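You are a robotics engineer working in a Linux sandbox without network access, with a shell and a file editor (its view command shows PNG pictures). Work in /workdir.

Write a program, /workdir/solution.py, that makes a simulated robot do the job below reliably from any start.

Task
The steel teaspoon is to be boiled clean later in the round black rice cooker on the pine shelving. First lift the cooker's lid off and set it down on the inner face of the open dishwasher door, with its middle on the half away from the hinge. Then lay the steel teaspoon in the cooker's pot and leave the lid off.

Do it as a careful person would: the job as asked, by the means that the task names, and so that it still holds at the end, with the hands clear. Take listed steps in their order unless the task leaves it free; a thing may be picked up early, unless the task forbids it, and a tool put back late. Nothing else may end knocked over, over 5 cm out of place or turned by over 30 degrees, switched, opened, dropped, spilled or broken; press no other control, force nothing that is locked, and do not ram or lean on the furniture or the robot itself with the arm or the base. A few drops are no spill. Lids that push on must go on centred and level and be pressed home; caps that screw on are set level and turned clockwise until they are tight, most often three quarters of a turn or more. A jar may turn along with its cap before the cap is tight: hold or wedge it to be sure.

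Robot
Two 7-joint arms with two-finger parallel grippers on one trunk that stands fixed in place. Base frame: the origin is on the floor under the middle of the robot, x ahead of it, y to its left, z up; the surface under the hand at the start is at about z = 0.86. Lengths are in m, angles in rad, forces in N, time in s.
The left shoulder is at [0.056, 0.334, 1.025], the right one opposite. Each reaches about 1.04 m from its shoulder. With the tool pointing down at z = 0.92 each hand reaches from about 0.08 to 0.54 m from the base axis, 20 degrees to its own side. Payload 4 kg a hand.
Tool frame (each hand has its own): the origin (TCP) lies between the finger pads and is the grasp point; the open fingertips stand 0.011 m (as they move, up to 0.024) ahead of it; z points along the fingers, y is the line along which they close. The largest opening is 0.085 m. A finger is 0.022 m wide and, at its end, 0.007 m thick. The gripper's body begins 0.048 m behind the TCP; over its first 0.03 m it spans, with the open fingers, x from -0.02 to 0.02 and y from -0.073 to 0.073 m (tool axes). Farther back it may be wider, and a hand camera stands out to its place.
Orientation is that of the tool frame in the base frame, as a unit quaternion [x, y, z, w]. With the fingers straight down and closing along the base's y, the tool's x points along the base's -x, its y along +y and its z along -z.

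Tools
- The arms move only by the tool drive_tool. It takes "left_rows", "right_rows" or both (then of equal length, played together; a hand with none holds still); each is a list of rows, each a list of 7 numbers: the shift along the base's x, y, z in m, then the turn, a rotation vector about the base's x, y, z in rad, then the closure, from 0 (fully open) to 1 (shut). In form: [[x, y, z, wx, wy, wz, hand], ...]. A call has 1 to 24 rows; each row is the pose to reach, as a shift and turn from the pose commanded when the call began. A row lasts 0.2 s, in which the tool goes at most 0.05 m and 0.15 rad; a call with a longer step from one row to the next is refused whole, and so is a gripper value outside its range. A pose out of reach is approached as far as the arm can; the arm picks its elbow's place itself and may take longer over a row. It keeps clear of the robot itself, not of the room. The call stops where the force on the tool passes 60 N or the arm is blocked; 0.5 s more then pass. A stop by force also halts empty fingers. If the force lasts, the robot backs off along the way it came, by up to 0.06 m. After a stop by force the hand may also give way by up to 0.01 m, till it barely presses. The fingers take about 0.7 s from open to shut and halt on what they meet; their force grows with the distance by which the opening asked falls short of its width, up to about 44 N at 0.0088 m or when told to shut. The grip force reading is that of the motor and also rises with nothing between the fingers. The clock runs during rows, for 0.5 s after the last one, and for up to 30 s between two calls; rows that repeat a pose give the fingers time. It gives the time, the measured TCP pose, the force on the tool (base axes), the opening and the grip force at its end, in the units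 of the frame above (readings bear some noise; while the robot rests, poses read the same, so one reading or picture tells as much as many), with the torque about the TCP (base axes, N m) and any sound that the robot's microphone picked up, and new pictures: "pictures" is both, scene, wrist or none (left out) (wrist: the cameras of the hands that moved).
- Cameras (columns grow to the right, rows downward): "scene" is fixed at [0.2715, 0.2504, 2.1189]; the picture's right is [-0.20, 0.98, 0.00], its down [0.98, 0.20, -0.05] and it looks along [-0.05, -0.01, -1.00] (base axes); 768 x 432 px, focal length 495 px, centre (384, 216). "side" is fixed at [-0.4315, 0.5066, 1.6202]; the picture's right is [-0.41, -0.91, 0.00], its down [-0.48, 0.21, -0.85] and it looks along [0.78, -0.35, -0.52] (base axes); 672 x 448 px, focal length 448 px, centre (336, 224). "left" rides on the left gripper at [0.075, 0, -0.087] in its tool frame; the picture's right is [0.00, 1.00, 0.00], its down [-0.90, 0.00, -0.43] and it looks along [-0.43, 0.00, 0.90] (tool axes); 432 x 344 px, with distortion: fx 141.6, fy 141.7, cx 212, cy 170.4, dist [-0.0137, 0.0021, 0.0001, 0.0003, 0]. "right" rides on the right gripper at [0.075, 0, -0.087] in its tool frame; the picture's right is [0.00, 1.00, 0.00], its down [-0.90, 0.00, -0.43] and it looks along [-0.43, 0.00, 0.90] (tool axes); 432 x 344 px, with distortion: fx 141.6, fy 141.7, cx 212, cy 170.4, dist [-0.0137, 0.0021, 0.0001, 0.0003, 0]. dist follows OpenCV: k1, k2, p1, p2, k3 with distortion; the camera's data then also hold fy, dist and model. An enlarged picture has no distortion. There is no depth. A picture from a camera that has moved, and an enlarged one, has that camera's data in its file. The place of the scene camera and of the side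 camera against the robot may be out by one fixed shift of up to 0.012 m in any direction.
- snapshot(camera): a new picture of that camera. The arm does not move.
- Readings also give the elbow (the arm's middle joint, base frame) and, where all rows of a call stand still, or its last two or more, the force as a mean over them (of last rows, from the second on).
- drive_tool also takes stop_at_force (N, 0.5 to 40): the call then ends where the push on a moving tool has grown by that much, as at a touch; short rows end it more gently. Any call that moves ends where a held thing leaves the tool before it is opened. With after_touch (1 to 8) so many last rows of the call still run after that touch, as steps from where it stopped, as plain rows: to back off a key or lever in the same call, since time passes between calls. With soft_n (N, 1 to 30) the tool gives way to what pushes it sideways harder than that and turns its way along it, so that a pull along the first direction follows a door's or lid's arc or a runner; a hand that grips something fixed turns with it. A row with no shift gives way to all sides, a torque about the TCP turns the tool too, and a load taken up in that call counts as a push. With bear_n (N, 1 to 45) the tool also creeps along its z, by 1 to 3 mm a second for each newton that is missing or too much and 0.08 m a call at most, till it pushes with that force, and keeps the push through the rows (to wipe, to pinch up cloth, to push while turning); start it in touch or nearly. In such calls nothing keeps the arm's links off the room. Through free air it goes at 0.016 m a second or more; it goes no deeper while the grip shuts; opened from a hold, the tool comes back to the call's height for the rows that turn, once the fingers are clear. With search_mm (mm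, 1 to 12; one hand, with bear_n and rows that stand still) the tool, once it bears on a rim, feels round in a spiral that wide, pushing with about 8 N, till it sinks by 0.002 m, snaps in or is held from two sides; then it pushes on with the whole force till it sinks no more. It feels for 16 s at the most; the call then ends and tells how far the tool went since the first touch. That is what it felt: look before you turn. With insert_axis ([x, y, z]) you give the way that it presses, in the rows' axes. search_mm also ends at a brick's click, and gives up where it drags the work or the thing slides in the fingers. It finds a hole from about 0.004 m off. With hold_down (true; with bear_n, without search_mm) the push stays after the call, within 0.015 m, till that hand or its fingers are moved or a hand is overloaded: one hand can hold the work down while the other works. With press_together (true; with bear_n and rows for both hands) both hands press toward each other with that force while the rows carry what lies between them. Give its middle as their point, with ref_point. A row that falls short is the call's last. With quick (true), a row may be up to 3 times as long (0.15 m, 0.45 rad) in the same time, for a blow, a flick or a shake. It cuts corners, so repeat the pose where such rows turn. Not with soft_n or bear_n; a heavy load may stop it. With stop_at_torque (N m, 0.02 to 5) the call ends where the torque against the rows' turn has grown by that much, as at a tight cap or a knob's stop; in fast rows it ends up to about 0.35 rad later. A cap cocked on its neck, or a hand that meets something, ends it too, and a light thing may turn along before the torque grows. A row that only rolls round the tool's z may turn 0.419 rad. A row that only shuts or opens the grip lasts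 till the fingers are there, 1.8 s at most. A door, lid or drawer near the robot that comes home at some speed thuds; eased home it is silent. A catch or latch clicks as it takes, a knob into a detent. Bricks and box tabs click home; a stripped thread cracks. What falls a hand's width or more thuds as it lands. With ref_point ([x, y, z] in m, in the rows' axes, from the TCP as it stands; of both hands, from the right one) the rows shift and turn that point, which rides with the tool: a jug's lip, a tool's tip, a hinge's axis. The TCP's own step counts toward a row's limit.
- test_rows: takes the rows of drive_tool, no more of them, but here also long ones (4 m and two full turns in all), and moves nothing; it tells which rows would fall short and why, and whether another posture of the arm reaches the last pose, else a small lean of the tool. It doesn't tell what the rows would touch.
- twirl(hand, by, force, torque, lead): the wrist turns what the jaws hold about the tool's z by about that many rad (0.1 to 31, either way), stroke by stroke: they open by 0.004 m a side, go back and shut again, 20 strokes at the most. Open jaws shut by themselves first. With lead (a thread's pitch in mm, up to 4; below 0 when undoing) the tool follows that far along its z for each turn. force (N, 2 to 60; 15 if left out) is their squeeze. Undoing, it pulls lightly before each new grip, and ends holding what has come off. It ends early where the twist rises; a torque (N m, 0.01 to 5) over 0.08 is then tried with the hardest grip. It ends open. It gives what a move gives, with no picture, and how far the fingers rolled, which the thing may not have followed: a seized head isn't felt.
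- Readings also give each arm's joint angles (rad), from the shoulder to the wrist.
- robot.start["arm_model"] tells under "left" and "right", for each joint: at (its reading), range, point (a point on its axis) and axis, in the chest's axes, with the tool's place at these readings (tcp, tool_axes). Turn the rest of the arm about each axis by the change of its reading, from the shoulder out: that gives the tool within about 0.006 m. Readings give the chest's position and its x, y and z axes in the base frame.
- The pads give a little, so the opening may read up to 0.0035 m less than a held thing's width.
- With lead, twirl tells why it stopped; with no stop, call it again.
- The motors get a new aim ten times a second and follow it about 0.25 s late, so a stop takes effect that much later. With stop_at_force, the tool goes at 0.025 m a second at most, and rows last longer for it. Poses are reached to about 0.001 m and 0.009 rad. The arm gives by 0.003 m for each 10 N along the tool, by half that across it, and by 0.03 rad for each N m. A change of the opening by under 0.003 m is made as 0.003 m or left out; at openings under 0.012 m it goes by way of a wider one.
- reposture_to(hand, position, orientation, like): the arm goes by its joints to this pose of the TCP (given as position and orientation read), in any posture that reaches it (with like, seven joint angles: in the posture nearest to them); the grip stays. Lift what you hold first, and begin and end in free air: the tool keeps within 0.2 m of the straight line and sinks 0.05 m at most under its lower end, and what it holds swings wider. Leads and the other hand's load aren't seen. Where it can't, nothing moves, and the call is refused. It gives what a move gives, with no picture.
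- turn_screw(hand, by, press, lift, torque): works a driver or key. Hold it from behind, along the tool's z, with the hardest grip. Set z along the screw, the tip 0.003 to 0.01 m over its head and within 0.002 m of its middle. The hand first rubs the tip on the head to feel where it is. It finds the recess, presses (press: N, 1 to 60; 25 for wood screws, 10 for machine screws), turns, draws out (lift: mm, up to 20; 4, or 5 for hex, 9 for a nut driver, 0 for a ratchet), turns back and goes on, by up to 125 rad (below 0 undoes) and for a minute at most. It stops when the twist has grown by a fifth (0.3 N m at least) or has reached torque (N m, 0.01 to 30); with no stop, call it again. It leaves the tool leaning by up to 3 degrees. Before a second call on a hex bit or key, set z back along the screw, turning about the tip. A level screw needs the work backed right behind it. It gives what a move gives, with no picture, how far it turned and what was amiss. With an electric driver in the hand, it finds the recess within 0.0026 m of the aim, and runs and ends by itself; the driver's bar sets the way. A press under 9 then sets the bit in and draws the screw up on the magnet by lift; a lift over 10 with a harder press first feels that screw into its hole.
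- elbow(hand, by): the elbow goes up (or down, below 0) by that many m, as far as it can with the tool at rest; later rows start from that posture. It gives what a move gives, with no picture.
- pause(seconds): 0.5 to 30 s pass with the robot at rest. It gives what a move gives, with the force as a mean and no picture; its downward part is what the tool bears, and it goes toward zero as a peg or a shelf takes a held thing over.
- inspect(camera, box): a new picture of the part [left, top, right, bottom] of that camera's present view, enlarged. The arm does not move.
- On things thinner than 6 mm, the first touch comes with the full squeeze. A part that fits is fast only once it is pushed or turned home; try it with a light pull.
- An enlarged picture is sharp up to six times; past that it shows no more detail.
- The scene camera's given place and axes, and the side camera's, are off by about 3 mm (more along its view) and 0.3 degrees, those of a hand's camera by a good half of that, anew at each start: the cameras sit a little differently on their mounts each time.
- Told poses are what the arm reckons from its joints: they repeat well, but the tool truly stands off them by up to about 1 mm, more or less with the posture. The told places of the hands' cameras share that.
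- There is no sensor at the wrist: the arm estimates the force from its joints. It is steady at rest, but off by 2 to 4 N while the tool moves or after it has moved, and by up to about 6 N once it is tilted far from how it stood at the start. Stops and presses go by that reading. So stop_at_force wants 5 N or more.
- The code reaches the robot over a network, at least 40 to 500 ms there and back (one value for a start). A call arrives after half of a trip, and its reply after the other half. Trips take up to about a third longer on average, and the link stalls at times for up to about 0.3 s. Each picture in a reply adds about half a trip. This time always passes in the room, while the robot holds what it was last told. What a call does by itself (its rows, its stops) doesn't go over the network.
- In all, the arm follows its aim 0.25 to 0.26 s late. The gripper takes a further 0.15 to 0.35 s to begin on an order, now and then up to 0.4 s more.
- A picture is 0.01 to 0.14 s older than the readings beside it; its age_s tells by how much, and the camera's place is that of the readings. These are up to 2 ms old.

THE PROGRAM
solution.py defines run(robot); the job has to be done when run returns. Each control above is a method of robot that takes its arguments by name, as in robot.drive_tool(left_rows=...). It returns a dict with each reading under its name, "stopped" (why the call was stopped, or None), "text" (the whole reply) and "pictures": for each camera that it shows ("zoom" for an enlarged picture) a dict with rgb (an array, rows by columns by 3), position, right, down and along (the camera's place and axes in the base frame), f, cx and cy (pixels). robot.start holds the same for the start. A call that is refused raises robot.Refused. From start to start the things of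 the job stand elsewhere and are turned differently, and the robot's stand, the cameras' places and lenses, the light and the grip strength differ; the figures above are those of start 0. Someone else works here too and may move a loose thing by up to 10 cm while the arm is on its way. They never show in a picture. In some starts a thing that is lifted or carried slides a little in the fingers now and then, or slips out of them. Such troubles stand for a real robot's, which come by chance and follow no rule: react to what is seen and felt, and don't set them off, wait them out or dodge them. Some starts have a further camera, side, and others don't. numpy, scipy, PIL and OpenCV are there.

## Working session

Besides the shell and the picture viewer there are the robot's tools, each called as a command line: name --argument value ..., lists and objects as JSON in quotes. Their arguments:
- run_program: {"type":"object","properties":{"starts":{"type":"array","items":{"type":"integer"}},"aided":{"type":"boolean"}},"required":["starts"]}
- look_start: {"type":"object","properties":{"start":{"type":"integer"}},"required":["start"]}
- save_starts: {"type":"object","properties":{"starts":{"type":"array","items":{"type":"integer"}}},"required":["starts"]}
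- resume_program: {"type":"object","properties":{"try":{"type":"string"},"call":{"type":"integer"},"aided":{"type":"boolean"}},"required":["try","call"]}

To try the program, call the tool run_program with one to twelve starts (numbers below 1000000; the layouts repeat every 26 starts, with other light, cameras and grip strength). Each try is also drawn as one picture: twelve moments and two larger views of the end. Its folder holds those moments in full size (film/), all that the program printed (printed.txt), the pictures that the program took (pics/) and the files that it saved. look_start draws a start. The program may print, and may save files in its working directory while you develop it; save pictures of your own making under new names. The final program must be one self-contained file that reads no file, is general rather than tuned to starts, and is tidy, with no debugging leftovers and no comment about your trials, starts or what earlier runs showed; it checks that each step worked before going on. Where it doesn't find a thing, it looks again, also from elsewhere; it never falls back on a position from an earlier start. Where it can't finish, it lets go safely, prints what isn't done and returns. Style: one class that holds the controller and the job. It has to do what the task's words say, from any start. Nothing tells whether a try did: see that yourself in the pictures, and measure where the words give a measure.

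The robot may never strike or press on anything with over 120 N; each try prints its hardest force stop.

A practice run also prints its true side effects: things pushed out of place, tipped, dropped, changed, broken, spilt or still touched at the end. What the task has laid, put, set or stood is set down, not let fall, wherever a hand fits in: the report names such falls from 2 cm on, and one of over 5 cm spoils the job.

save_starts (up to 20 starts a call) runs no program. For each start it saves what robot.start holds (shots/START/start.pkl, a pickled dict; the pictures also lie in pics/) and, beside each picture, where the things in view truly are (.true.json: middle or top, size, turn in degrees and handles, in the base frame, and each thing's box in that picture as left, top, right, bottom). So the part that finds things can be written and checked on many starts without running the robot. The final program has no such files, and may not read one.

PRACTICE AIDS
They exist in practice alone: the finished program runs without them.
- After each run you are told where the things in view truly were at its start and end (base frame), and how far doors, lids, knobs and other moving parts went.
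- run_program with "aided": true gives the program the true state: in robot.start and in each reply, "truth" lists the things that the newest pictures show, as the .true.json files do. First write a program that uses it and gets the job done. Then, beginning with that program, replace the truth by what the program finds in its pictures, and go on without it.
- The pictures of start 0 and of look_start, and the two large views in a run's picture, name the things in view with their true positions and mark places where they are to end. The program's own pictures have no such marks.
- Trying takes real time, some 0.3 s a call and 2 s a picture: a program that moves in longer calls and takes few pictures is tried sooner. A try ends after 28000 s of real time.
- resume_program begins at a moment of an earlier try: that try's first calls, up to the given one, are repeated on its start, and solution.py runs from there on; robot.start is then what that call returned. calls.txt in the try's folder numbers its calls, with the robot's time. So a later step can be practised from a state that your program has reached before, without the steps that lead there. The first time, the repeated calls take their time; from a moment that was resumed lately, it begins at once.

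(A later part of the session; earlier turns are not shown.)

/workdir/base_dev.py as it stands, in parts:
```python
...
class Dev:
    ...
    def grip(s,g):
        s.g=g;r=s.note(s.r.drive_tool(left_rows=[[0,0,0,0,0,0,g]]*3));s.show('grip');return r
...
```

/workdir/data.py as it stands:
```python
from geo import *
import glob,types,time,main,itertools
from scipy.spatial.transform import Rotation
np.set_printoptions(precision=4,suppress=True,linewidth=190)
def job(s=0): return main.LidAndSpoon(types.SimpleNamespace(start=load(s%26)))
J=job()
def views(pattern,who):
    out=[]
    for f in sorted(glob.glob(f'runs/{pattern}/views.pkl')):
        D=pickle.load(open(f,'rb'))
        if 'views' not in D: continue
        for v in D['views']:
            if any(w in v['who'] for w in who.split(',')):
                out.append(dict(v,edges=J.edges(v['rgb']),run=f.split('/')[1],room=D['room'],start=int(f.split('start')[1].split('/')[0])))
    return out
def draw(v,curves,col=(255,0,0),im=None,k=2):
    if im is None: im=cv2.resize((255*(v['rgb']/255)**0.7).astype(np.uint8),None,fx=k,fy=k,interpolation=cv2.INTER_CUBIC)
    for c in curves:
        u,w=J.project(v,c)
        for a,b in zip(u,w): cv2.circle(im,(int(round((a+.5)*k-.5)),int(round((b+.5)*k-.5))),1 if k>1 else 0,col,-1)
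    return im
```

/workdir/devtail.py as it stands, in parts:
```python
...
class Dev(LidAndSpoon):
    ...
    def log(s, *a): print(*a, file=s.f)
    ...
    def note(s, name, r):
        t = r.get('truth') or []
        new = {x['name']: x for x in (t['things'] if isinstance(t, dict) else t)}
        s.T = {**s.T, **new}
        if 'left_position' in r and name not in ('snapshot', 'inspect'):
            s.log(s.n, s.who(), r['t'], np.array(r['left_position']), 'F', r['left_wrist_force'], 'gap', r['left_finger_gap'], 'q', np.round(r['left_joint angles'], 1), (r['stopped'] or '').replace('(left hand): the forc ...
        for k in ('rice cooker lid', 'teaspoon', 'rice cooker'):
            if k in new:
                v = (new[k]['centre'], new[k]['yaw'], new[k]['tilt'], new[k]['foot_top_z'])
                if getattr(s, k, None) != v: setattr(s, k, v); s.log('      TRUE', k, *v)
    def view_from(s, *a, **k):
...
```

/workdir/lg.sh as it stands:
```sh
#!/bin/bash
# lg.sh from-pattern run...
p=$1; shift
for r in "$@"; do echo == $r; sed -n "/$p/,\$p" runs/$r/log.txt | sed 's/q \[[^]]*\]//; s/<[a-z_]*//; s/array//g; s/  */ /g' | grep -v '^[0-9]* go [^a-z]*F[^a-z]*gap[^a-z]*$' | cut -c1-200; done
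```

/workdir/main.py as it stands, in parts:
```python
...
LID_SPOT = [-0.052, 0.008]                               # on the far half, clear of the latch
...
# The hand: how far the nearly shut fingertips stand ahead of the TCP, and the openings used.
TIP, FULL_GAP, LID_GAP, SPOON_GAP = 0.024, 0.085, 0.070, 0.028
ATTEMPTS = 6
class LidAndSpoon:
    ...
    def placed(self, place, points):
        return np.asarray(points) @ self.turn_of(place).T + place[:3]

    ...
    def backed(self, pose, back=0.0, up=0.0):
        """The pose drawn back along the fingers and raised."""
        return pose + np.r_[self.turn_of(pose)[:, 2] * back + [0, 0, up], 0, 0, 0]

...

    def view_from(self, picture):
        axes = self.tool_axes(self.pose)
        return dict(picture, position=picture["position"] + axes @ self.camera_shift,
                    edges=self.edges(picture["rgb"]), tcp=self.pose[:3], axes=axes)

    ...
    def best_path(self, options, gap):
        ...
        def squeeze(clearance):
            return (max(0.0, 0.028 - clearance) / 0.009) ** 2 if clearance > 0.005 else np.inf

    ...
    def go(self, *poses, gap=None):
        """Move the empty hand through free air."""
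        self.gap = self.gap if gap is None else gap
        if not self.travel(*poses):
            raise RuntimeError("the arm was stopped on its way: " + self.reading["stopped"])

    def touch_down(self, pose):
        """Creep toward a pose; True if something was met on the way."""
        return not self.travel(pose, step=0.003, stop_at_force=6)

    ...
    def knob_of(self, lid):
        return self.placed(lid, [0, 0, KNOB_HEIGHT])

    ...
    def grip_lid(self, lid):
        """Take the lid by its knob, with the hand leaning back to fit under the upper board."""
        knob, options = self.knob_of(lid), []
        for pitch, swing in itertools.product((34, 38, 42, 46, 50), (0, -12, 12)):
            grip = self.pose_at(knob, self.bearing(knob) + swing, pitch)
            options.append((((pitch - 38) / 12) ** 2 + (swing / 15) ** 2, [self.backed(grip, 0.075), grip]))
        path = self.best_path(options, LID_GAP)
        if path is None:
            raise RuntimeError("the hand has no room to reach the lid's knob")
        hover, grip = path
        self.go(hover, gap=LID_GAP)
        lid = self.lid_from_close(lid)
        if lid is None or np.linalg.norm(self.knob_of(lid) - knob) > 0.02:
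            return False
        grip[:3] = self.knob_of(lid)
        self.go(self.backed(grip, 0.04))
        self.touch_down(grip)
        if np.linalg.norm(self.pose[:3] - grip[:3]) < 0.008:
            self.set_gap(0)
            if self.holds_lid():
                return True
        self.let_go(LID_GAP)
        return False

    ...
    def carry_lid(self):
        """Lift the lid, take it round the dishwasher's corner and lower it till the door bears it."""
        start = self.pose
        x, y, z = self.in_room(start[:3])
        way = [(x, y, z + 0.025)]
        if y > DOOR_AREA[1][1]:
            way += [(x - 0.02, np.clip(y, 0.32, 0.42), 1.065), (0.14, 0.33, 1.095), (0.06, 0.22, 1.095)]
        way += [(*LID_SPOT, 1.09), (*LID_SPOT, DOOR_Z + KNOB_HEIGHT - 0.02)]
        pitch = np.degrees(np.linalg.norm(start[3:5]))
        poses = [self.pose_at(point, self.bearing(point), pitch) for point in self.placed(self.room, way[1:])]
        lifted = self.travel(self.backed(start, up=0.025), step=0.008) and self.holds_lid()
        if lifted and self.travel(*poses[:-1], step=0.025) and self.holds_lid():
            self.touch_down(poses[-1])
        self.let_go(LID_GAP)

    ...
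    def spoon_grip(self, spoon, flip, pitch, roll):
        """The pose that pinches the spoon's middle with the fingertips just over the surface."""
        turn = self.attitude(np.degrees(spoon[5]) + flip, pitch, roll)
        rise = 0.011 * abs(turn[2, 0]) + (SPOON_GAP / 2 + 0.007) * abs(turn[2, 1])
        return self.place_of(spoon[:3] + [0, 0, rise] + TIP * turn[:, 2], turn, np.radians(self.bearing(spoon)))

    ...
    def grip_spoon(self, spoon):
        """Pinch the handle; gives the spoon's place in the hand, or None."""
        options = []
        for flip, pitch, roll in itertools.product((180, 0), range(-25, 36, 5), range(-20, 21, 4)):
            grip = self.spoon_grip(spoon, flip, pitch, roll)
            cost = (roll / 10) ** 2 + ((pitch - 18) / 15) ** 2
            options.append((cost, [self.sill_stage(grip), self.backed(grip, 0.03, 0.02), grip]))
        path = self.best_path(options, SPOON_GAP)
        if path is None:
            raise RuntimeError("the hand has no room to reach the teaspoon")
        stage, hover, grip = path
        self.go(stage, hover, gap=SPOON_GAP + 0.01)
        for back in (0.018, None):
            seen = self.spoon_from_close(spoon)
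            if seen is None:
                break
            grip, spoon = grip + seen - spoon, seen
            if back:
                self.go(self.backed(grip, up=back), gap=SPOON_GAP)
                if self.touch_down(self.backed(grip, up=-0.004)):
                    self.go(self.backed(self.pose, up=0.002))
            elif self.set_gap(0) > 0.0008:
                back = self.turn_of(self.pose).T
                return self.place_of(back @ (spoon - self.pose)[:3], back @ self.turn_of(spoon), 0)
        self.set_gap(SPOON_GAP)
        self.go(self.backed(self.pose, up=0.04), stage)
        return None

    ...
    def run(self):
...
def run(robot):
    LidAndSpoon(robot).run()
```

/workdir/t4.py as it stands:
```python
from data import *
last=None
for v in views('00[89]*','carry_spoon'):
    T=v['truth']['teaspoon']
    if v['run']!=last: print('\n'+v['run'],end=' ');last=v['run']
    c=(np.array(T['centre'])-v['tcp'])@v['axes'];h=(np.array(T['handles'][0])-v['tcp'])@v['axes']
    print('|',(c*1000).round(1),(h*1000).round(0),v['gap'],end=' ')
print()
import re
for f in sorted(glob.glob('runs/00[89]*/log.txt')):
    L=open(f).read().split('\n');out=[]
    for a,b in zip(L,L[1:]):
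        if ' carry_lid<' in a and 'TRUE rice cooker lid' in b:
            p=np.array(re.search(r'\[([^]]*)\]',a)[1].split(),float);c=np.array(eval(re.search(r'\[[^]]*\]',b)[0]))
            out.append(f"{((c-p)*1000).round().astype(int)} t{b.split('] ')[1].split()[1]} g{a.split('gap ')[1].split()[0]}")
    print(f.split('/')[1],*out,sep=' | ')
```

```bash
cd /workdir
python3 - <<'E'
s=open('main.py').read()
s=s.replace("0.070, 0.028","0.070, 0.018")
s=s.replace("cost = (roll / 10) ** 2 + ((pitch - 18) / 15) ** 2","cost = (roll / 8) ** 2 + ((pitch - 2) / 10) ** 2").replace("range(-25, 36, 5), range(-20, 21, 4)","range(-24, 25, 4), range(-20, 21, 4)")
s=s.replace("spoon[:3] + [0, 0, rise] + TIP * turn[:, 2]","self.placed(spoon, [0.008, 0, rise]) + TIP * turn[:, 2]")
s=s.replace("""                if self.touch_down(self.backed(grip, up=-0.004)):
                    self.go(self.backed(self.pose, up=0.002))
""","""                self.touch_down(self.backed(grip, up=-0.005))
""").replace("gap=SPOON_GAP + 0.01","gap=SPOON_GAP + 0.02")
s=s.replace("(max(0.0, 0.028 - clearance) / 0.009)","(max(0.0, 0.022 - clearance) / 0.007)")
s=s.replace("        grip[:3] = self.knob_of(lid)\n","        grip[:3] = self.knob_of(lid) - 0.005 * np.array([np.cos(grip[5]), np.sin(grip[5]), 0])\n")
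s=s.replace("1.065), (0.14, 0.33, 1.095), (0.06, 0.22, 1.095)]","1.08), (0.14, 0.33, 1.11), (0.06, 0.22, 1.11)]").replace("(*LID_SPOT, 1.09)","(*LID_SPOT, 1.1)")
open('main.py','w').write(s)
d=open('devtail.py').read()
d=d.replace("s.log('      TRUE', k, *v)","s.log('      TRUE', k, *v, *s.inhand(r, new[k]))")
d=d.replace("    def view_from(","""    def inhand(s, r, t):
        if 'left_position' not in r or np.linalg.norm(np.subtract(t['centre'], r['left_position'])) > 0.07: return []
        R = Rotation.from_quat(r['left_orientation']).as_matrix()
        return ['HAND'] + [((np.array(p) - r['left_position']) @ R * 1000).round().astype(int) for p in [t['centre']] + t.get('handles', [])[:1]]
    def view_from(""")
open('devtail.py','w').write(d)
E
cat main.py devtail.py > solution.py; python3 -c "import solution"
```

```text
(no output)
```

run_program --starts '[6,7,15,18,24,8,9,10]' --aided true

```text
start 6: the program ran to its end; ended at 83 s after 44 calls; force stops 0; side effects: teaspoon on the floor; teaspoon was dropped, not set down; picture: runs/010_start6/film.png
truly, at the start (base frame, m): rice cooker lid middle [0.628, 0.381, 1.01], turned -118.0 degrees; open dishwasher door top [0.205, -0.049, 1.008], turned 0.0 degrees; teaspoon middle [0.245, 0.706, 1.085], turned 112.0 degrees; towel roll middle [0.566, -0.27, 1.051]; vinegar mister button middle [0.653, -0.38, 0.981], slid to -0.0 (shut 0.0, open 0.004); vinegar mister cap middle [0.653, -0.38, 0.978], turned -70.0 degrees; wooden scrubbing brush middle [0.49, -0.52, 0.907], turned 0.0 degrees; sugar jar middle [0.517, 0.312, 1.511], turned -90.0 degrees; dishwasher door middle [0.281, -0.05, 0.987], turned to 89.0 degrees (shut 0.0, open 89.0); sump cover middle [0.535,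 -0.077, 0.987], turned 0.0 degrees; rice jar middle [0.506, 0.442, 1.509], turned -90.0 degrees; water mister cap middle [0.684, -0.429, 0.978], turned -70.0 degrees; vinegar mister middle [0.653, -0.38, 0.915], turned -70.0 degrees; potted plant middle [0.024, 0.609, 1.185], turned 0.0 degrees; rice jar clip middle [0.45, 0.442, 1.582], turned to -0.0 degrees (shut 0.0, open 80.0); sugar jar clip middle [0.452, 0.312, 1.585], turned to -0.0 degrees (shut 0.0, open 80.0)
truly, at the end (base frame, m): rice cooker lid middle [0.23, -0.045, 1.041], turned 167.0 degrees; open dishwasher door top [0.205, -0.049, 1.008], turned 0.0 degrees; teaspoon middle [0.253, 0.549, 0.007], turned -6.0 degrees; cooker top [0.628, 0.381, 0.915], turned -118.0 degrees; potted plant middle [0.024, 0.609, 1.185], turned 0.0 degrees; towel roll middle [0.566, -0.27, 1.051]; vinegar mister button middle [0.653, -0.38, 0.981], slid to -0.0 (shut 0.0, open 0.004); vinegar mister cap middle [0.653, -0.38, 0.978], turned -70.0 degrees; wooden scrubbing brush middle [0.49, -0.52, 0.907], turned 0.0 degrees; dishwasher door middle [0.281, -0.049, 0.987], turned to 89.0 degrees (shut 0.0, open 89.0); sump cover middle [0.535, -0.077, 0.987], turned 0.0 degrees; water mister cap middle [0.684, -0.429, 0.978], turned -70.0 degrees; vinegar mister middle [0.653, -0.38, 0.915], turned -70.0 degrees; tub light button middle [0.479, -0.034, 1.336], slid to -0.0 (shut 0.0, open 0.002); water tank middle [0.527, -0.049, 0.905], slid to 0.0 (shut 0.0, open 0.2); water mister middle [0.684, -0.429, 0.915], turned -70.0 degrees
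truly, parts that move: vinegar mister button slides from 0 (shut) to 4 (open) mm: -0 at the start, -0 to -0 on the way, -0 at the end; dishwasher door turns from 0 (shut) to 89 (open) degrees: 89 at the start, 89 to 89 on the way, 89 at the end; rice jar clip turns from 0 (shut) to 80 (open) degrees: -0 at the start, -0 to -0 on the way, -0 at the end; sugar jar clip turns from 0 (shut) to 80 (open) degrees: -0 at the start, -0 to -0 on the way, -0 at the end; tub light button slides from 0 (shut) to 2 (open) mm: -0 at the start, -0 to -0 on the way, -0 at the end; rice cooker heat dial turns from 210 (shut) to 0 (open) degrees: 210 at the start, 210 to 210 on the way, 210 at the end; turmeric jar lid turns from 0 (shut) to 150 (open) degrees: -0 at the start, -0 to -0 on the way, -0 at the end; herbs jar lid turns from 0 (shut) to 150 (open) degrees: -0 at the start, -0 to -0 on the way, -0 at the end
Not done: the teaspoon is not in the pot, because the hand has no room to reach the teaspoon.

start 7: the program ran to its end; ended at 126 s after 53 calls; force stops 0; side effects: none; picture: runs/010_start7/film.png
truly, at the start (base frame, m): rice cooker lid middle [0.613, 0.452, 1.01], turned 50.0 degrees; open dishwasher door top [0.205, 0.001, 1.008], turned 0.0 degrees; teaspoon middle [0.341, 0.645, 1.085], turned 150.0 degrees; towel roll middle [0.566, -0.22, 1.051]; wooden scrubbing brush middle [0.49, -0.47, 0.907], turned 0.0 degrees; vinegar mister cap middle [0.653, -0.33, 0.978], turned -70.0 degrees; sugar jar middle [0.517, 0.362, 1.511], turned -90.0 degrees; water mister cap middle [0.684, -0.379, 0.978], turned -70.0 degrees; vinegar mister middle [0.653, -0.33, 0.915], turned -70.0 degrees; rice jar middle [0.506, 0.492, 1.509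], turned -90.0 degrees; sump cover middle [0.535, -0.027, 0.987], turned 0.0 degrees; dishwasher door middle [0.281, 0.0, 0.987], turned to 89.0 degrees (shut 0.0, open 89.0); water mister middle [0.684, -0.379, 0.915], turned -70.0 degrees; lentils jar middle [0.533, 0.202, 1.526], turned -88.0 degrees; potted plant middle [0.024, 0.659, 1.185], turned 0.0 degrees; lid middle [0.48, -0.122, 0.812], turned 0.0 degrees
truly, at the end (base frame, m): rice cooker lid middle [0.229, 0.006, 1.041], turned -20.0 degrees; open dishwasher door top [0.205, 0.001, 1.008], turned 0.0 degrees; teaspoon middle [0.61, 0.456, 0.922], turned -108.0 degrees; cooker top [0.613, 0.452, 0.915], turned 50.0 degrees; towel roll middle [0.566, -0.22, 1.051]; wooden scrubbing brush middle [0.49, -0.47, 0.907], turned 0.0 degrees; vinegar mister button middle [0.653, -0.33, 0.981], slid to -0.0 (shut 0.0, open 0.004); vinegar mister cap middle [0.653, -0.33, 0.978], turned -70.0 degrees; water mister cap middle [0.684, -0.379, 0.978], turned -70.0 degrees; sugar jar middle [0.517, 0.362, 1.511], turned -90.0 degrees; vinegar mister middle [0.653, -0.33, 0.915], turned -70.0 degrees; rice cooker middle [0.613, 0.452, 0.922], turned 50.0 degrees; sump cover middle [0.535, -0.027, 0.987], turned 0.0 degrees; dishwasher door middle [0.281, 0.0, 0.987], turned to 89.0 degrees (shut 0.0, open 89.0); turmeric jar lid middle [0.501, 0.313, 0.809], turned to -0.0 degrees (shut 0.0, open 150.0); dishwasher filter middle [0.535, 0.091, 0.98], turned 0.0 degrees
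truly, parts that move: dishwasher door turns from 0 (shut) to 89 (open) degrees: 89 at the start, 89 to 89 on the way, 89 at the end; tub light button slides from 0 (shut) to 2 (open) mm: -0 at the start, -0 to -0 on the way, -0 at the end; turmeric jar lid turns from 0 (shut) to 150 (open) degrees: -0 at the start, -0 to -0 on the way, -0 at the end; rice cooker heat dial turns from 210 (shut) to 0 (open) degrees: 210 at the start, 210 to 210 on the way, 210 at the end; water tank slides from 0 (shut) to 200 (open) mm: 0 at the start, 0 to 0 on the way, 0 at the end; turmeric jar clip turns from 0 (shut) to 80 (open) degrees: -0 at the start, -0 to -0 on the way, -0 at the end; beans jar lid turns from 0 (shut) to 150 (open) degrees: -0 at the start, -0 to -0 on the way, -0 at the end; chickpea jar lid turns from 0 (shut) to 150 (open) degrees: -0 at the start, -0 to -0 on the way, -0 at the end
Done: the lid is on the dishwasher door and the teaspoon is in the pot.

start 15: the program ran to its end; ended at 102 s after 50 calls; force stops 0; side effects: none; picture: runs/010_start15/film.png
truly, at the start (base frame, m): rice cooker lid middle [0.571, 0.312, 1.01], turned 35.0 degrees; open dishwasher door top [0.205, -0.049, 1.008], turned 0.0 degrees; teaspoon middle [0.277, 0.608, 1.084], turned 102.0 degrees; towel roll middle [0.566, -0.27, 1.051]; sugar jar middle [0.517, 0.312, 1.511], turned -90.0 degrees; vinegar mister button middle [0.653, -0.38, 0.981], slid to -0.0 (shut 0.0, open 0.004); vinegar mister cap middle [0.653, -0.38, 0.978], turned -70.0 degrees; wooden scrubbing brush middle [0.49, -0.52, 0.907], turned 0.0 degrees; dishwasher door middle [0.281, -0.05, 0.987], turned to 89.0 degrees (shut 0.0, open 89.0); rice jar middle [0.506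, 0.442, 1.509], turned -90.0 degrees; sump cover middle [0.535, -0.077, 0.987], turned 0.0 degrees; water mister cap middle [0.684, -0.429, 0.978], turned -70.0 degrees; vinegar mister middle [0.653, -0.38, 0.915], turned -70.0 degrees; lid middle [0.48, -0.172, 0.812], turned 0.0 degrees; rice jar clip middle [0.45, 0.442, 1.582], turned to -0.0 degrees (shut 0.0, open 80.0); water tank middle [0.527, -0.049, 0.905], slid to 0.0 (shut 0.0, open 0.2)
truly, at the end (base frame, m): rice cooker lid middle [0.23, -0.048, 1.041], turned -26.0 degrees; open dishwasher door top [0.205, -0.049, 1.008], turned 0.0 degrees; teaspoon middle [0.568, 0.315, 0.922], turned 178.0 degrees; cooker top [0.571, 0.313, 0.915], turned 35.0 degrees; towel roll middle [0.566, -0.27, 1.051]; vinegar mister button middle [0.653, -0.38, 0.981], slid to -0.0 (shut 0.0, open 0.004); vinegar mister cap middle [0.653, -0.38, 0.978], turned -70.0 degrees; wooden scrubbing brush middle [0.49, -0.52, 0.907], turned 0.0 degrees; rice cooker middle [0.571, 0.313, 0.922], turned 35.0 degrees; dishwasher door middle [0.281, -0.049, 0.987], turned to 89.0 degrees (shut 0.0, open 89.0); sump cover middle [0.535, -0.077, 0.987], turned 0.0 degrees; water mister cap middle [0.684, -0.429, 0.978], turned -70.0 degrees; sugar jar middle [0.517, 0.312, 1.511], turned -90.0 degrees; vinegar mister middle [0.653, -0.38, 0.915], turned -70.0 degrees; lid middle [0.48, -0.172, 0.812], turned 0.0 degrees; turmeric jar lid middle [0.501, 0.263, 0.809], turned to -0.0 degrees (shut 0.0, open 150.0)
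truly, parts that move: vinegar mister button slides from 0 (shut) to 4 (open) mm: -0 at the start, -0 to -0 on the way, -0 at the end; dishwasher door turns from 0 (shut) to 89 (open) degrees: 89 at the start, 89 to 89 on the way, 89 at the end; rice jar clip turns from 0 (shut) to 80 (open) degrees: -0 at the start, -0 to -0 on the way, -0 at the end; water tank slides from 0 (shut) to 200 (open) mm: 0 at the start, 0 to 0 on the way, 0 at the end; turmeric jar lid turns from 0 (shut) to 150 (open) degrees: -0 at the start, -0 to -0 on the way, -0 at the end; rice cooker heat dial turns from 210 (shut) to 0 (open) degrees: 210 at the start, 210 to 210 on the way, 210 at the end; herbs jar lid turns from 0 (shut) to 150 (open) degrees: -0 at the start, -0 to -0 on the way, -0 at the end; turmeric jar clip turns from 0 (shut) to 80 (open) degrees: -0 at the start, -0 to -0 on the way, -0 at the end
Done: the lid is on the dishwasher door and the teaspoon is in the pot.

start 18: the program ran to its end; ended at 113 s after 52 calls; force stops 0; side effects: none; picture: runs/010_start18/film.png
truly, at the start (base frame, m): rice cooker lid middle [0.606, 0.429, 1.01], turned -12.0 degrees; open dishwasher door top [0.205, -0.049, 1.008], turned 0.0 degrees; teaspoon middle [0.316, 0.712, 1.085], turned 131.0 degrees; towel roll middle [0.566, -0.27, 1.051]; vinegar mister button middle [0.653, -0.38, 0.981], slid to -0.0 (shut 0.0, open 0.004); vinegar mister cap middle [0.653, -0.38, 0.978], turned -70.0 degrees; wooden scrubbing brush middle [0.49, -0.52, 0.907], turned 0.0 degrees; sugar jar middle [0.517, 0.312, 1.511], turned -90.0 degrees; dishwasher door middle [0.281, -0.05, 0.987], turned to 89.0 degrees (shut 0.0, open 89.0); sump cover middle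 [0.535, -0.077, 0.987], turned 0.0 degrees; rice jar middle [0.506, 0.442, 1.509], turned -90.0 degrees; water mister button middle [0.684, -0.429, 0.981], slid to -0.0 (shut 0.0, open 0.004); water mister cap middle [0.684, -0.429, 0.978], turned -70.0 degrees; vinegar mister middle [0.653, -0.38, 0.915], turned -70.0 degrees; sugar jar clip middle [0.452, 0.312, 1.585], turned to -0.0 degrees (shut 0.0, open 80.0); tub light button middle [0.479, -0.034, 1.336], slid to -0.0 (shut 0.0, open 0.002)
truly, at the end (base frame, m): rice cooker lid middle [0.228, -0.047, 1.041], turned -83.0 degrees; open dishwasher door top [0.205, -0.049, 1.008], turned 0.0 degrees; teaspoon middle [0.6, 0.427, 0.922], turned 41.0 degrees; cooker top [0.606, 0.429, 0.915], turned -12.0 degrees; towel roll middle [0.566, -0.27, 1.051]; vinegar mister button middle [0.653, -0.38, 0.981], slid to -0.0 (shut 0.0, open 0.004); vinegar mister cap middle [0.653, -0.38, 0.978], turned -70.0 degrees; wooden scrubbing brush middle [0.49, -0.52, 0.907], turned 0.0 degrees; dishwasher door middle [0.281, -0.049, 0.987], turned to 89.0 degrees (shut 0.0, open 89.0); rice cooker heat dial middle [0.584, 0.321, 0.912], turned to 210.0 degrees (shut 210.0, open 0.0); sump cover middle [0.535, -0.077, 0.987], turned 0.0 degrees; water mister cap middle [0.684, -0.429, 0.978], turned -70.0 degrees; vinegar mister middle [0.653, -0.38, 0.915], turned -70.0 degrees; sugar jar middle [0.517, 0.312, 1.511], turned -90.0 degrees; rice cooker middle [0.606, 0.429, 0.922], turned -12.0 degrees; lid middle [0.48, -0.172, 0.812], turned 0.0 degrees
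truly, parts that move: vinegar mister button slides from 0 (shut) to 4 (open) mm: -0 at the start, -0 to -0 on the way, -0 at the end; dishwasher door turns from 0 (shut) to 89 (open) degrees: 89 at the start, 89 to 89 on the way, 89 at the end; water mister button slides from 0 (shut) to 4 (open) mm: -0 at the start, -0 to -0 on the way, -0 at the end; sugar jar clip turns from 0 (shut) to 80 (open) degrees: -0 at the start, -0 to -0 on the way, -0 at the end; tub light button slides from 0 (shut) to 2 (open) mm: -0 at the start, -0 to -0 on the way, -0 at the end; rice cooker heat dial turns from 210 (shut) to 0 (open) degrees: 210 at the start, 210 to 210 on the way, 210 at the end; turmeric jar lid turns from 0 (shut) to 150 (open) degrees: -0 at the start, -0 to -0 on the way, -0 at the end; water tank slides from 0 (shut) to 200 (open) mm: 0 at the start, 0 to 0 on the way, 0 at the end
Done: the lid is on the dishwasher door and the teaspoon is in the pot.

start 24: the program ran to its end; ended at 103 s after 51 calls; force stops 0; side effects: none; picture: runs/010_start24/film.png
truly, at the start (base frame, m): rice cooker lid middle [0.835, 0.421, 1.01], turned -91.0 degrees; open dishwasher door top [0.355, 0.001, 1.008], turned 0.0 degrees; teaspoon middle [0.412, 0.658, 1.085], turned 112.0 degrees; dishwasher door middle [0.431, 0.0, 0.987], turned to 89.0 degrees (shut 0.0, open 89.0); towel roll middle [0.716, -0.22, 1.051]; wooden scrubbing brush middle [0.64, -0.47, 0.907], turned 0.0 degrees; potted plant middle [0.174, 0.659, 1.185], turned 0.0 degrees; sugar jar middle [0.667, 0.362, 1.511], turned -90.0 degrees; rice jar middle [0.656, 0.492, 1.509], turned -90.0 degrees
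truly, at the end (base frame, m): rice cooker lid middle [0.382, 0.007, 1.041], turned -147.0 degrees; open dishwasher door top [0.355, 0.001, 1.008], turned 0.0 degrees; teaspoon middle [0.832, 0.417, 0.922], turned -11.0 degrees; cooker top [0.835, 0.421, 0.915], turned -91.0 degrees; rice cooker heat dial middle [0.725, 0.422, 0.912], turned to 210.0 degrees (shut 210.0, open 0.0); sugar jar middle [0.667, 0.362, 1.511], turned -90.0 degrees; dishwasher door middle [0.431, 0.001, 0.987], turned to 89.0 degrees (shut 0.0, open 89.0); towel roll middle [0.716, -0.22, 1.051]; wooden scrubbing brush middle [0.64, -0.47, 0.907], turned 0.0 degrees; dishwasher filter middle [0.685, 0.091, 0.98], turned 0.0 degrees; rice jar middle [0.656, 0.492, 1.509], turned -90.0 degrees; rice cooker middle [0.835, 0.421, 0.922], turned -91.0 degrees; turmeric jar middle [0.647, 0.311, 0.766], turned -60.0 degrees; potted plant middle [0.174, 0.659, 1.185], turned 0.0 degrees; herbs jar middle [0.646, 0.228, 0.766], turned -70.0 degrees
truly, parts that move: dishwasher door turns from 0 (shut) to 89 (open) degrees: 89 at the start, 89 to 89 on the way, 89 at the end; water tank slides from 0 (shut) to 200 (open) mm: 0 at the start, 0 to 0 on the way, 0 at the end; rice cooker heat dial turns from 210 (shut) to 0 (open) degrees: 210 at the start, 210 to 210 on the way, 210 at the end; chickpea jar lid turns from 0 (shut) to 150 (open) degrees: -0 at the start, -0 to -0 on the way, -0 at the end; spray arm hub turns from 0 (shut) to 360 (open) degrees: -0 at the start, -0 to -0 on the way, -0 at the end; turmeric jar clip turns from 0 (shut) to 80 (open) degrees: -0 at the start, -0 to -0 on the way, -0 at the end; herbs jar clip turns from 0 (shut) to 80 (open) degrees: -0 at the start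, -0 to -0 on the way, -0 at the end; beans jar clip turns from 0 (shut) to 80 (open) degrees: -0 at the start, -0 to -0 on the way, -0 at the end
Done: the lid is on the dishwasher door and the teaspoon is in the pot.

start 8: the program ran to its end; ended at 109 s after 58 calls; force stops 0; side effects: none; picture: runs/010_start8/film.png
truly, at the start (base frame, m): rice cooker lid middle [0.583, 0.424, 1.01], turned 0.0 degrees; open dishwasher door top [0.205, -0.049, 1.008], turned 0.0 degrees; teaspoon middle [0.293, 0.661, 1.085], turned -120.0 degrees; towel roll middle [0.566, -0.27, 1.051]; sugar jar middle [0.517, 0.312, 1.511], turned -90.0 degrees; vinegar mister button middle [0.653, -0.38, 0.981], slid to -0.0 (shut 0.0, open 0.004); vinegar mister cap middle [0.653, -0.38, 0.978], turned -70.0 degrees; wooden scrubbing brush middle [0.49, -0.52, 0.907], turned 0.0 degrees; rice jar middle [0.506, 0.442, 1.509], turned -90.0 degrees; dishwasher door middle [0.281, -0.05, 0.987], turned to 89.0 degrees (shut 0.0, open 89.0); sump cover middle [0.535, -0.077, 0.987], turned 0.0 degrees; water mister button middle [0.684, -0.429, 0.981], slid to -0.0 (shut 0.0, open 0.004); water mister cap middle [0.684, -0.429, 0.978], turned -70.0 degrees; vinegar mister middle [0.653, -0.38, 0.915], turned -70.0 degrees; lentils jar middle [0.533, 0.152, 1.526], turned -88.0 degrees; sugar jar clip middle [0.452, 0.312, 1.585], turned to -0.0 degrees (shut 0.0, open 80.0)
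truly, at the end (base frame, m): rice cooker lid middle [0.229, -0.046, 1.041], turned -80.0 degrees; open dishwasher door top [0.205, -0.049, 1.008], turned 0.0 degrees; teaspoon middle [0.581, 0.422, 0.922], turned 39.0 degrees; cooker top [0.583, 0.424, 0.915], turned 0.0 degrees; towel roll middle [0.566, -0.27, 1.051]; vinegar mister button middle [0.653, -0.38, 0.981], slid to -0.0 (shut 0.0, open 0.004); vinegar mister cap middle [0.653, -0.38, 0.978], turned -70.0 degrees; wooden scrubbing brush middle [0.49, -0.52, 0.907], turned 0.0 degrees; dishwasher door middle [0.281, -0.049, 0.987], turned to 89.0 degrees (shut 0.0, open 89.0); rice cooker heat dial middle [0.583, 0.314, 0.912], turned to 210.0 degrees (shut 210.0, open 0.0); sump cover middle [0.535, -0.077, 0.987], turned 0.0 degrees; rice cooker middle [0.583, 0.424, 0.922], turned 0.0 degrees; water mister button middle [0.684, -0.429, 0.981], slid to -0.0 (shut 0.0, open 0.004); water mister cap middle [0.684, -0.429, 0.978], turned -70.0 degrees; sugar jar middle [0.517, 0.312, 1.511], turned -90.0 degrees; vinegar mister middle [0.653, -0.38, 0.915], turned -70.0 degrees
truly, parts that move: vinegar mister button slides from 0 (shut) to 4 (open) mm: -0 at the start, -0 to -0 on the way, -0 at the end; dishwasher door turns from 0 (shut) to 89 (open) degrees: 89 at the start, 89 to 89 on the way, 89 at the end; water mister button slides from 0 (shut) to 4 (open) mm: -0 at the start, -0 to -0 on the way, -0 at the end; sugar jar clip turns from 0 (shut) to 80 (open) degrees: -0 at the start, -0 to -0 on the way, -0 at the end; tub light button slides from 0 (shut) to 2 (open) mm: -0 at the start, -0 to -0 on the way, -0 at the end; rice cooker heat dial turns from 210 (shut) to 0 (open) degrees: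 210 at the start, 210 to 210 on the way, 210 at the end; water tank slides from 0 (shut) to 200 (open) mm: 0 at the start, 0 to 0 on the way, 0 at the end
Done: the lid is on the dishwasher door and the teaspoon is in the pot.

start 9: the program ran to its end; ended at 153 s after 76 calls; force stops 0; side effects: none; picture: runs/010_start9/film.png
truly, at the start (base frame, m): rice cooker lid middle [0.563, 0.395, 1.01], turned -16.0 degrees; open dishwasher door top [0.205, -0.049, 1.008], turned 0.0 degrees; teaspoon middle [0.258, 0.681, 1.085], turned 45.0 degrees; towel roll middle [0.566, -0.27, 1.051]; sugar jar middle [0.517, 0.312, 1.511], turned -90.0 degrees; vinegar mister button middle [0.653, -0.38, 0.981], slid to -0.0 (shut 0.0, open 0.004); vinegar mister cap middle [0.653, -0.38, 0.978], turned -70.0 degrees; wooden scrubbing brush middle [0.49, -0.52, 0.907], turned 0.0 degrees; rice jar middle [0.506, 0.442, 1.509], turned -90.0 degrees; dishwasher door middle [0.281, -0.05, 0.987], turned to 89.0 degrees (shut 0.0, open 89.0); sump cover middle [0.535, -0.077, 0.987], turned 0.0 degrees; water mister button middle [0.684, -0.429, 0.981], slid to -0.0 (shut 0.0, open 0.004); water mister cap middle [0.684, -0.429, 0.978], turned -70.0 degrees; vinegar mister middle [0.653, -0.38, 0.915], turned -70.0 degrees; lentils jar middle [0.533, 0.152, 1.526], turned -88.0 degrees; sugar jar clip middle [0.452, 0.312, 1.585], turned to -0.0 degrees (shut 0.0, open 80.0)
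truly, at the end (base frame, m): rice cooker lid middle [0.228, -0.049, 1.041], turned -86.0 degrees; open dishwasher door top [0.205, -0.049, 1.008], turned 0.0 degrees; teaspoon middle [0.563, 0.386, 0.922], turned 8.0 degrees; cooker top [0.563, 0.395, 0.915], turned -16.0 degrees; towel roll middle [0.566, -0.27, 1.051]; rice cooker heat dial middle [0.533, 0.289, 0.912], turned to 210.0 degrees (shut 210.0, open 0.0); vinegar mister button middle [0.653, -0.38, 0.981], slid to -0.0 (shut 0.0, open 0.004); vinegar mister cap middle [0.653, -0.38, 0.978], turned -70.0 degrees; wooden scrubbing brush middle [0.49, -0.52, 0.907], turned 0.0 degrees; rice cooker middle [0.563, 0.395, 0.922], turned -16.0 degrees; dishwasher door middle [0.281, -0.049, 0.987], turned to 89.0 degrees (shut 0.0, open 89.0); sump cover middle [0.535, -0.077, 0.987], turned 0.0 degrees; water mister cap middle [0.684, -0.429, 0.978], turned -70.0 degrees; sugar jar middle [0.517, 0.312, 1.511], turned -90.0 degrees; vinegar mister middle [0.653, -0.38, 0.915], turned -70.0 degrees; lid middle [0.48, -0.172, 0.812], turned 0.0 degrees
truly, parts that move: vinegar mister button slides from 0 (shut) to 4 (open) mm: -0 at the start, -0 to -0 on the way, -0 at the end; dishwasher door turns from 0 (shut) to 89 (open) degrees: 89 at the start, 89 to 89 on the way, 89 at the end; water mister button slides from 0 (shut) to 4 (open) mm: -0 at the start, -0 to -0 on the way, -0 at the end; sugar jar clip turns from 0 (shut) to 80 (open) degrees: -0 at the start, -0 to -0 on the way, -0 at the end; rice cooker heat dial turns from 210 (shut) to 0 (open) degrees: 210 at the start, 210 to 210 on the way, 210 at the end; water tank slides from 0 (shut) to 200 (open) mm: 0 at the start, 0 to 0 on the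 way, 0 at the end
Done: the lid is on the dishwasher door and the teaspoon is in the pot.

start 10: the program ran to its end; ended at 137 s after 57 calls; force stops 0; side effects: none; picture: runs/010_start10/film.png
truly, at the start (base frame, m): rice cooker lid middle [0.551, 0.352, 1.01], turned -107.0 degrees; open dishwasher door top [0.205, 0.001, 1.008], turned 0.0 degrees; teaspoon middle [0.306, 0.74, 1.085], turned -51.0 degrees; towel roll middle [0.566, -0.22, 1.051]; wooden scrubbing brush middle [0.49, -0.47, 0.907], turned 0.0 degrees; sugar jar middle [0.517, 0.362, 1.511], turned -90.0 degrees; vinegar mister button middle [0.653, -0.33, 0.981], slid to -0.0 (shut 0.0, open 0.004); vinegar mister cap middle [0.653, -0.33, 0.978], turned -70.0 degrees; water mister cap middle [0.684, -0.379, 0.978], turned -70.0 degrees; lentils jar middle [0.533, 0.202, 1.526], turned -88.0 degrees; rice jar middle [0.506, 0.492, 1.509], turned -90.0 degrees; vinegar mister middle [0.653, -0.33, 0.915], turned -70.0 degrees; rice cooker heat dial middle [0.447, 0.385, 0.912], turned to 210.0 degrees (shut 210.0, open 0.0); sugar jar clip middle [0.452, 0.362, 1.585], turned to -0.0 degrees (shut 0.0, open 80.0); sump cover middle [0.535, -0.027, 0.987], turned 0.0 degrees; dishwasher door middle [0.281, 0.0, 0.987], turned to 89.0 degrees (shut 0.0, open 89.0)
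truly, at the end (base frame, m): rice cooker lid middle [0.231, 0.006, 1.041], turned -172.0 degrees; open dishwasher door top [0.205, 0.001, 1.008], turned 0.0 degrees; teaspoon middle [0.545, 0.352, 0.922], turned 124.0 degrees; cooker top [0.551, 0.352, 0.915], turned -107.0 degrees; towel roll middle [0.566, -0.22, 1.051]; rice cooker heat dial middle [0.447, 0.385, 0.912], turned to 210.0 degrees (shut 210.0, open 0.0); wooden scrubbing brush middle [0.49, -0.47, 0.907], turned 0.0 degrees; rice cooker middle [0.551, 0.352, 0.922], turned -107.0 degrees; vinegar mister button middle [0.653, -0.33, 0.981], slid to -0.0 (shut 0.0, open 0.004); vinegar mister cap middle [0.653, -0.33, 0.978], turned -70.0 degrees; water mister cap middle [0.684, -0.379, 0.978], turned -70.0 degrees; sugar jar middle [0.517, 0.362, 1.511], turned -90.0 degrees; vinegar mister middle [0.653, -0.33, 0.915], turned -70.0 degrees; sump cover middle [0.535, -0.027, 0.987], turned 0.0 degrees; dishwasher door middle [0.281, 0.001, 0.987], turned to 89.0 degrees (shut 0.0, open 89.0); turmeric jar lid middle [0.501, 0.313, 0.809], turned to -0.0 degrees (shut 0.0, open 150.0)
truly, parts that move: vinegar mister button slides from 0 (shut) to 4 (open) mm: -0 at the start, -0 to -0 on the way, -0 at the end; rice cooker heat dial turns from 210 (shut) to 0 (open) degrees: 210 at the start, 210 to 210 on the way, 210 at the end; sugar jar clip turns from 0 (shut) to 80 (open) degrees: -0 at the start, -0 to -0 on the way, -0 at the end; dishwasher door turns from 0 (shut) to 89 (open) degrees: 89 at the start, 89 to 89 on the way, 89 at the end; turmeric jar lid turns from 0 (shut) to 150 (open) degrees: -0 at the start, -0 to -0 on the way, -0 at the end; herbs jar lid turns from 0 (shut) to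 150 (open) degrees: -0 at the start, -0 to -0 on the way, -0 at the end; turmeric jar clip turns from 0 (shut) to 80 (open) degrees: -0 at the start, -0 to -0 on the way, -0 at the end; herbs jar clip turns from 0 (shut) to 80 (open) degrees: -0 at the start, -0 to -0 on the way, -0 at the end
Done: the lid is on the dishwasher door and the teaspoon is in the pot.
```

```bash
cd /workdir && ./lg.sh 'find_spoon' 010_start6 | head -16; cat > hand.py <<'E'
import glob,sys,re
for f in sorted(glob.glob(f'runs/{sys.argv[1]}*/log.txt')):
    L=open(f).read().split('\n');out=[];gap=''
    for a in L:
        if ' gap ' in a: gap=a.split(' gap ')[1].split()[0];who=a.split()[1]
        if 'left the tool' in a: out.append('LEFT@'+re.search(r'\[([^]]*)\]',a)[0]+a.split('stopped in ')[1][:6])
        if 'heard' in a: out.append(a[a.index('heard'):])
        if 'TRUE '+sys.argv[2] in a and 'HAND' in a and float(gap)<(0.012 if 'tea' in sys.argv[2] else 0.05):
            o=re.sub(r'\[ ','[',re.sub(' +',' ',a.split('HAND ')[1]))+f'g{float(gap)*1000:.1f}'
            if not out or o!=out[-1]: out.append(o)
    print(f.split('/')[1][4:],*out,sep=' | ')
E
python3 hand.py 010 teaspoon; python3 hand.py 010 "rice cooker lid" | sed 's/\] \[[^]]*\]/]/g'
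```

```text
== 010_start6
 see 8 find_spoon 0.52 [0.245 0.706 1.078] [ 0. 0. 111.]
 plan (([0.244, 0.709, 1.104]), ([ 11., 4., -69.]), 'clear', 0.016)
 see 9 spoon_from_close 0.38 [0.246 0.707 1.078] [ 0. 0. 111.7]
33 touch_down 65.0 [0.245 0.71 1.104] F [0.2, -0.8, 1.5] gap 0.0178 stopped in row 8 TOUCH
 see 10 spoon_from_close 0.29 [0.245 0.706 1.078] [ 0. 0. 111.3]
35 set_gap 67.1 [0.245 0.71 1.104] F [0.3, 0.1, 0.5] gap 0.0059 
 TRUE teaspoon [0.246, 0.707, 1.085] 113.0 11 [1.075, 1.095] HAND [ 7 1 18] [26 0 14]
36 carry_spoon 68.6 [0.245 0.709 1.133] F [0.4, 0.4, -2.9] gap 0.0059 
 TRUE teaspoon [0.246, 0.706, 1.114] 113.0 9 [1.1, 1.128] HAND [ 7 0 18] [26 0 13]
 TRUE teaspoon [0.246, 0.706, 1.114] 113.0 9 [1.1, 1.129]
38 carry_spoon 71.2 [0.27 0.531 1.181] F [1.3, -0.4, 0.0] gap 0.0 stopped in row 8 (left hand): the held thing left the tool heard: thud
 TRUE teaspoon [0.298, 0.487, 0.096] -60.0 141 [0.054, 0.138]
 TRUE teaspoon [0.253, 0.549, 0.007] -6.0 13 [-0.003, 0.018]
 see 12 find_spoon 0.17 [0.299 0.771 1.078] [ 0. 0. 174.]
 see 13 find_spoon 0.17 [0.286 0.769 1.078] [ 0. 0. 175.7]
start10 | [-7 -1 18] [-26 0 20]g6.1 | [-8 0 18] [-27 0 19]g6.1 | [-8 -1 19] [-27 0 19]g6.1 | [-8 0 18] [-27 0 20]g6.1 | [-8 0 19] [-27 0 20]g6.1 | [-7 -1 18] [-27 0 20]g6.1 | [-7 0 18] [-26 0 21]g6.1
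start15 | [8 0 18] [28 -1 18]g6.0 | [8 -1 17] [28 0 18]g6.0 | [8 0 17] [27 0 18]g6.0 | [8 0 18] [28 0 18]g6.0 | [8 0 17] [27 1 20]g6.0
start18 | [9 1 22] [28 1 18]g6.0 | [10 1 22] [28 0 16]g6.0 | [9 0 22] [28 0 16]g6.0 | [10 0 21] [29 -1 15]g6.0 | [10 0 21] [29 0 15]g6.0 | [10 1 21] [28 0 16]g6.0 | [10 1 21] [29 0 15]g6.0
start24 | [-7 1 17] [-26 0 17]g6.1 | [-7 1 18] [-26 0 16]g6.1 | [-7 1 18] [-26 0 17]g6.1 | [-7 0 17] [-26 0 17]g6.1 | [-7 3 15] [-26 0 14]g2.7 | [-7 3 15] [-26 1 13]g2.7 | [-7 3 15] [-26 0 10]g2.7
start6 | [7 1 18] [26 0 14]g5.9 | [7 0 18] [26 0 13]g5.9 | LEFT@[0.27  0.531 1.181]row 8  | heard: thud
start7 | [-6 0 18] [-26 0 18]g6.0 | [-7 0 17] [-25 0 18]g6.0 | [-6 1 18] [-25 0 19]g6.0 | [-7 0 18] [-26 0 18]g6.0 | [-6 0 17] [-25 0 18]g6.0 | [-8 0 18] [-27 0 18]g6.0 | [-9 0 18] [-29 0 17]g6.0 | [-10 0 18] [-29 -1 18]g6.0
start8 | [13 0 19] [32 0 17]g5.9 | [12 0 19] [32 0 17]g5.9 | [12 -1 18] [32 -1 17]g5.9 | [12 0 19] [32 0 17]g5.9 | [11 0 18] [30 0 16]g5.6 | [11 0 18] [30 0 15]g5.6 | [12 0 18] [31 0 15]g5.6
start9 | [-9 1 22] [-27 0 13]g6.0 | LEFT@[0.306 0.704 1.137]row 4  | [-27 12 43] [-45 11 35]g0.0 | [-7 0 21] [-25 0 12]g6.0 | LEFT@[0.303 0.695 1.136]row 4  | [-22 0 47] [-40 0 39]g0.0 | [-7 0 21] [-25 -1 13]g6.0 | [-7 0 20] [-25 0 12]g6.0 | [-7 0 21] [-25 0 13]g6.0 | [-7 0 19] [-25 -1 12]g6.0 | [-7 -1 20] [-25 -1 12]g6.0 | [-8 -1 20] [-25 0 12]g6.0
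start10 | [-11 0 21]g42.9 | [-11 0 22]g42.9
start15 | [-9 0 22]g43.2 | [-10 0 24]g43.2 | [-10 1 23]g43.2
start18 | [-9 1 23]g43.2 | [-9 1 23]g42.9 | [-10 0 24]g42.9 | [-10 0 24]g42.9 | [-11 1 24]g42.9
start24 | [-10 0 22]g43.3 | [-11 0 24]g42.9 | [-10 -1 23]g42.9 | [-11 0 23]g42.9
start6 | [-11 0 20]g43.7 | [-13 0 22]g43.3 | [-13 -1 22]g43.3 | [-13 0 22]g43.3 | LEFT@[0.27  0.531 1.181]row 8  | heard: thud
start7 | [-10 0 22]g43.2 | [-10 0 23]g43.2 | [-10 0 22]g43.2 | [-10 0 23]g43.2 | [-11 0 22]g42.9
start8 | [-9 0 23]g43.3 | [-10 0 25]g42.5 | [-11 0 24]g42.5
start9 | [-10 0 22]g43.2 | [-10 0 22]g43.2 | [-11 1 23]g43.2 | [-11 0 23]g43.2 | [-11 0 22]g42.8 | LEFT@[0.306 0.704 1.137]row 4  | LEFT@[0.303 0.695 1.136]row 4 
```

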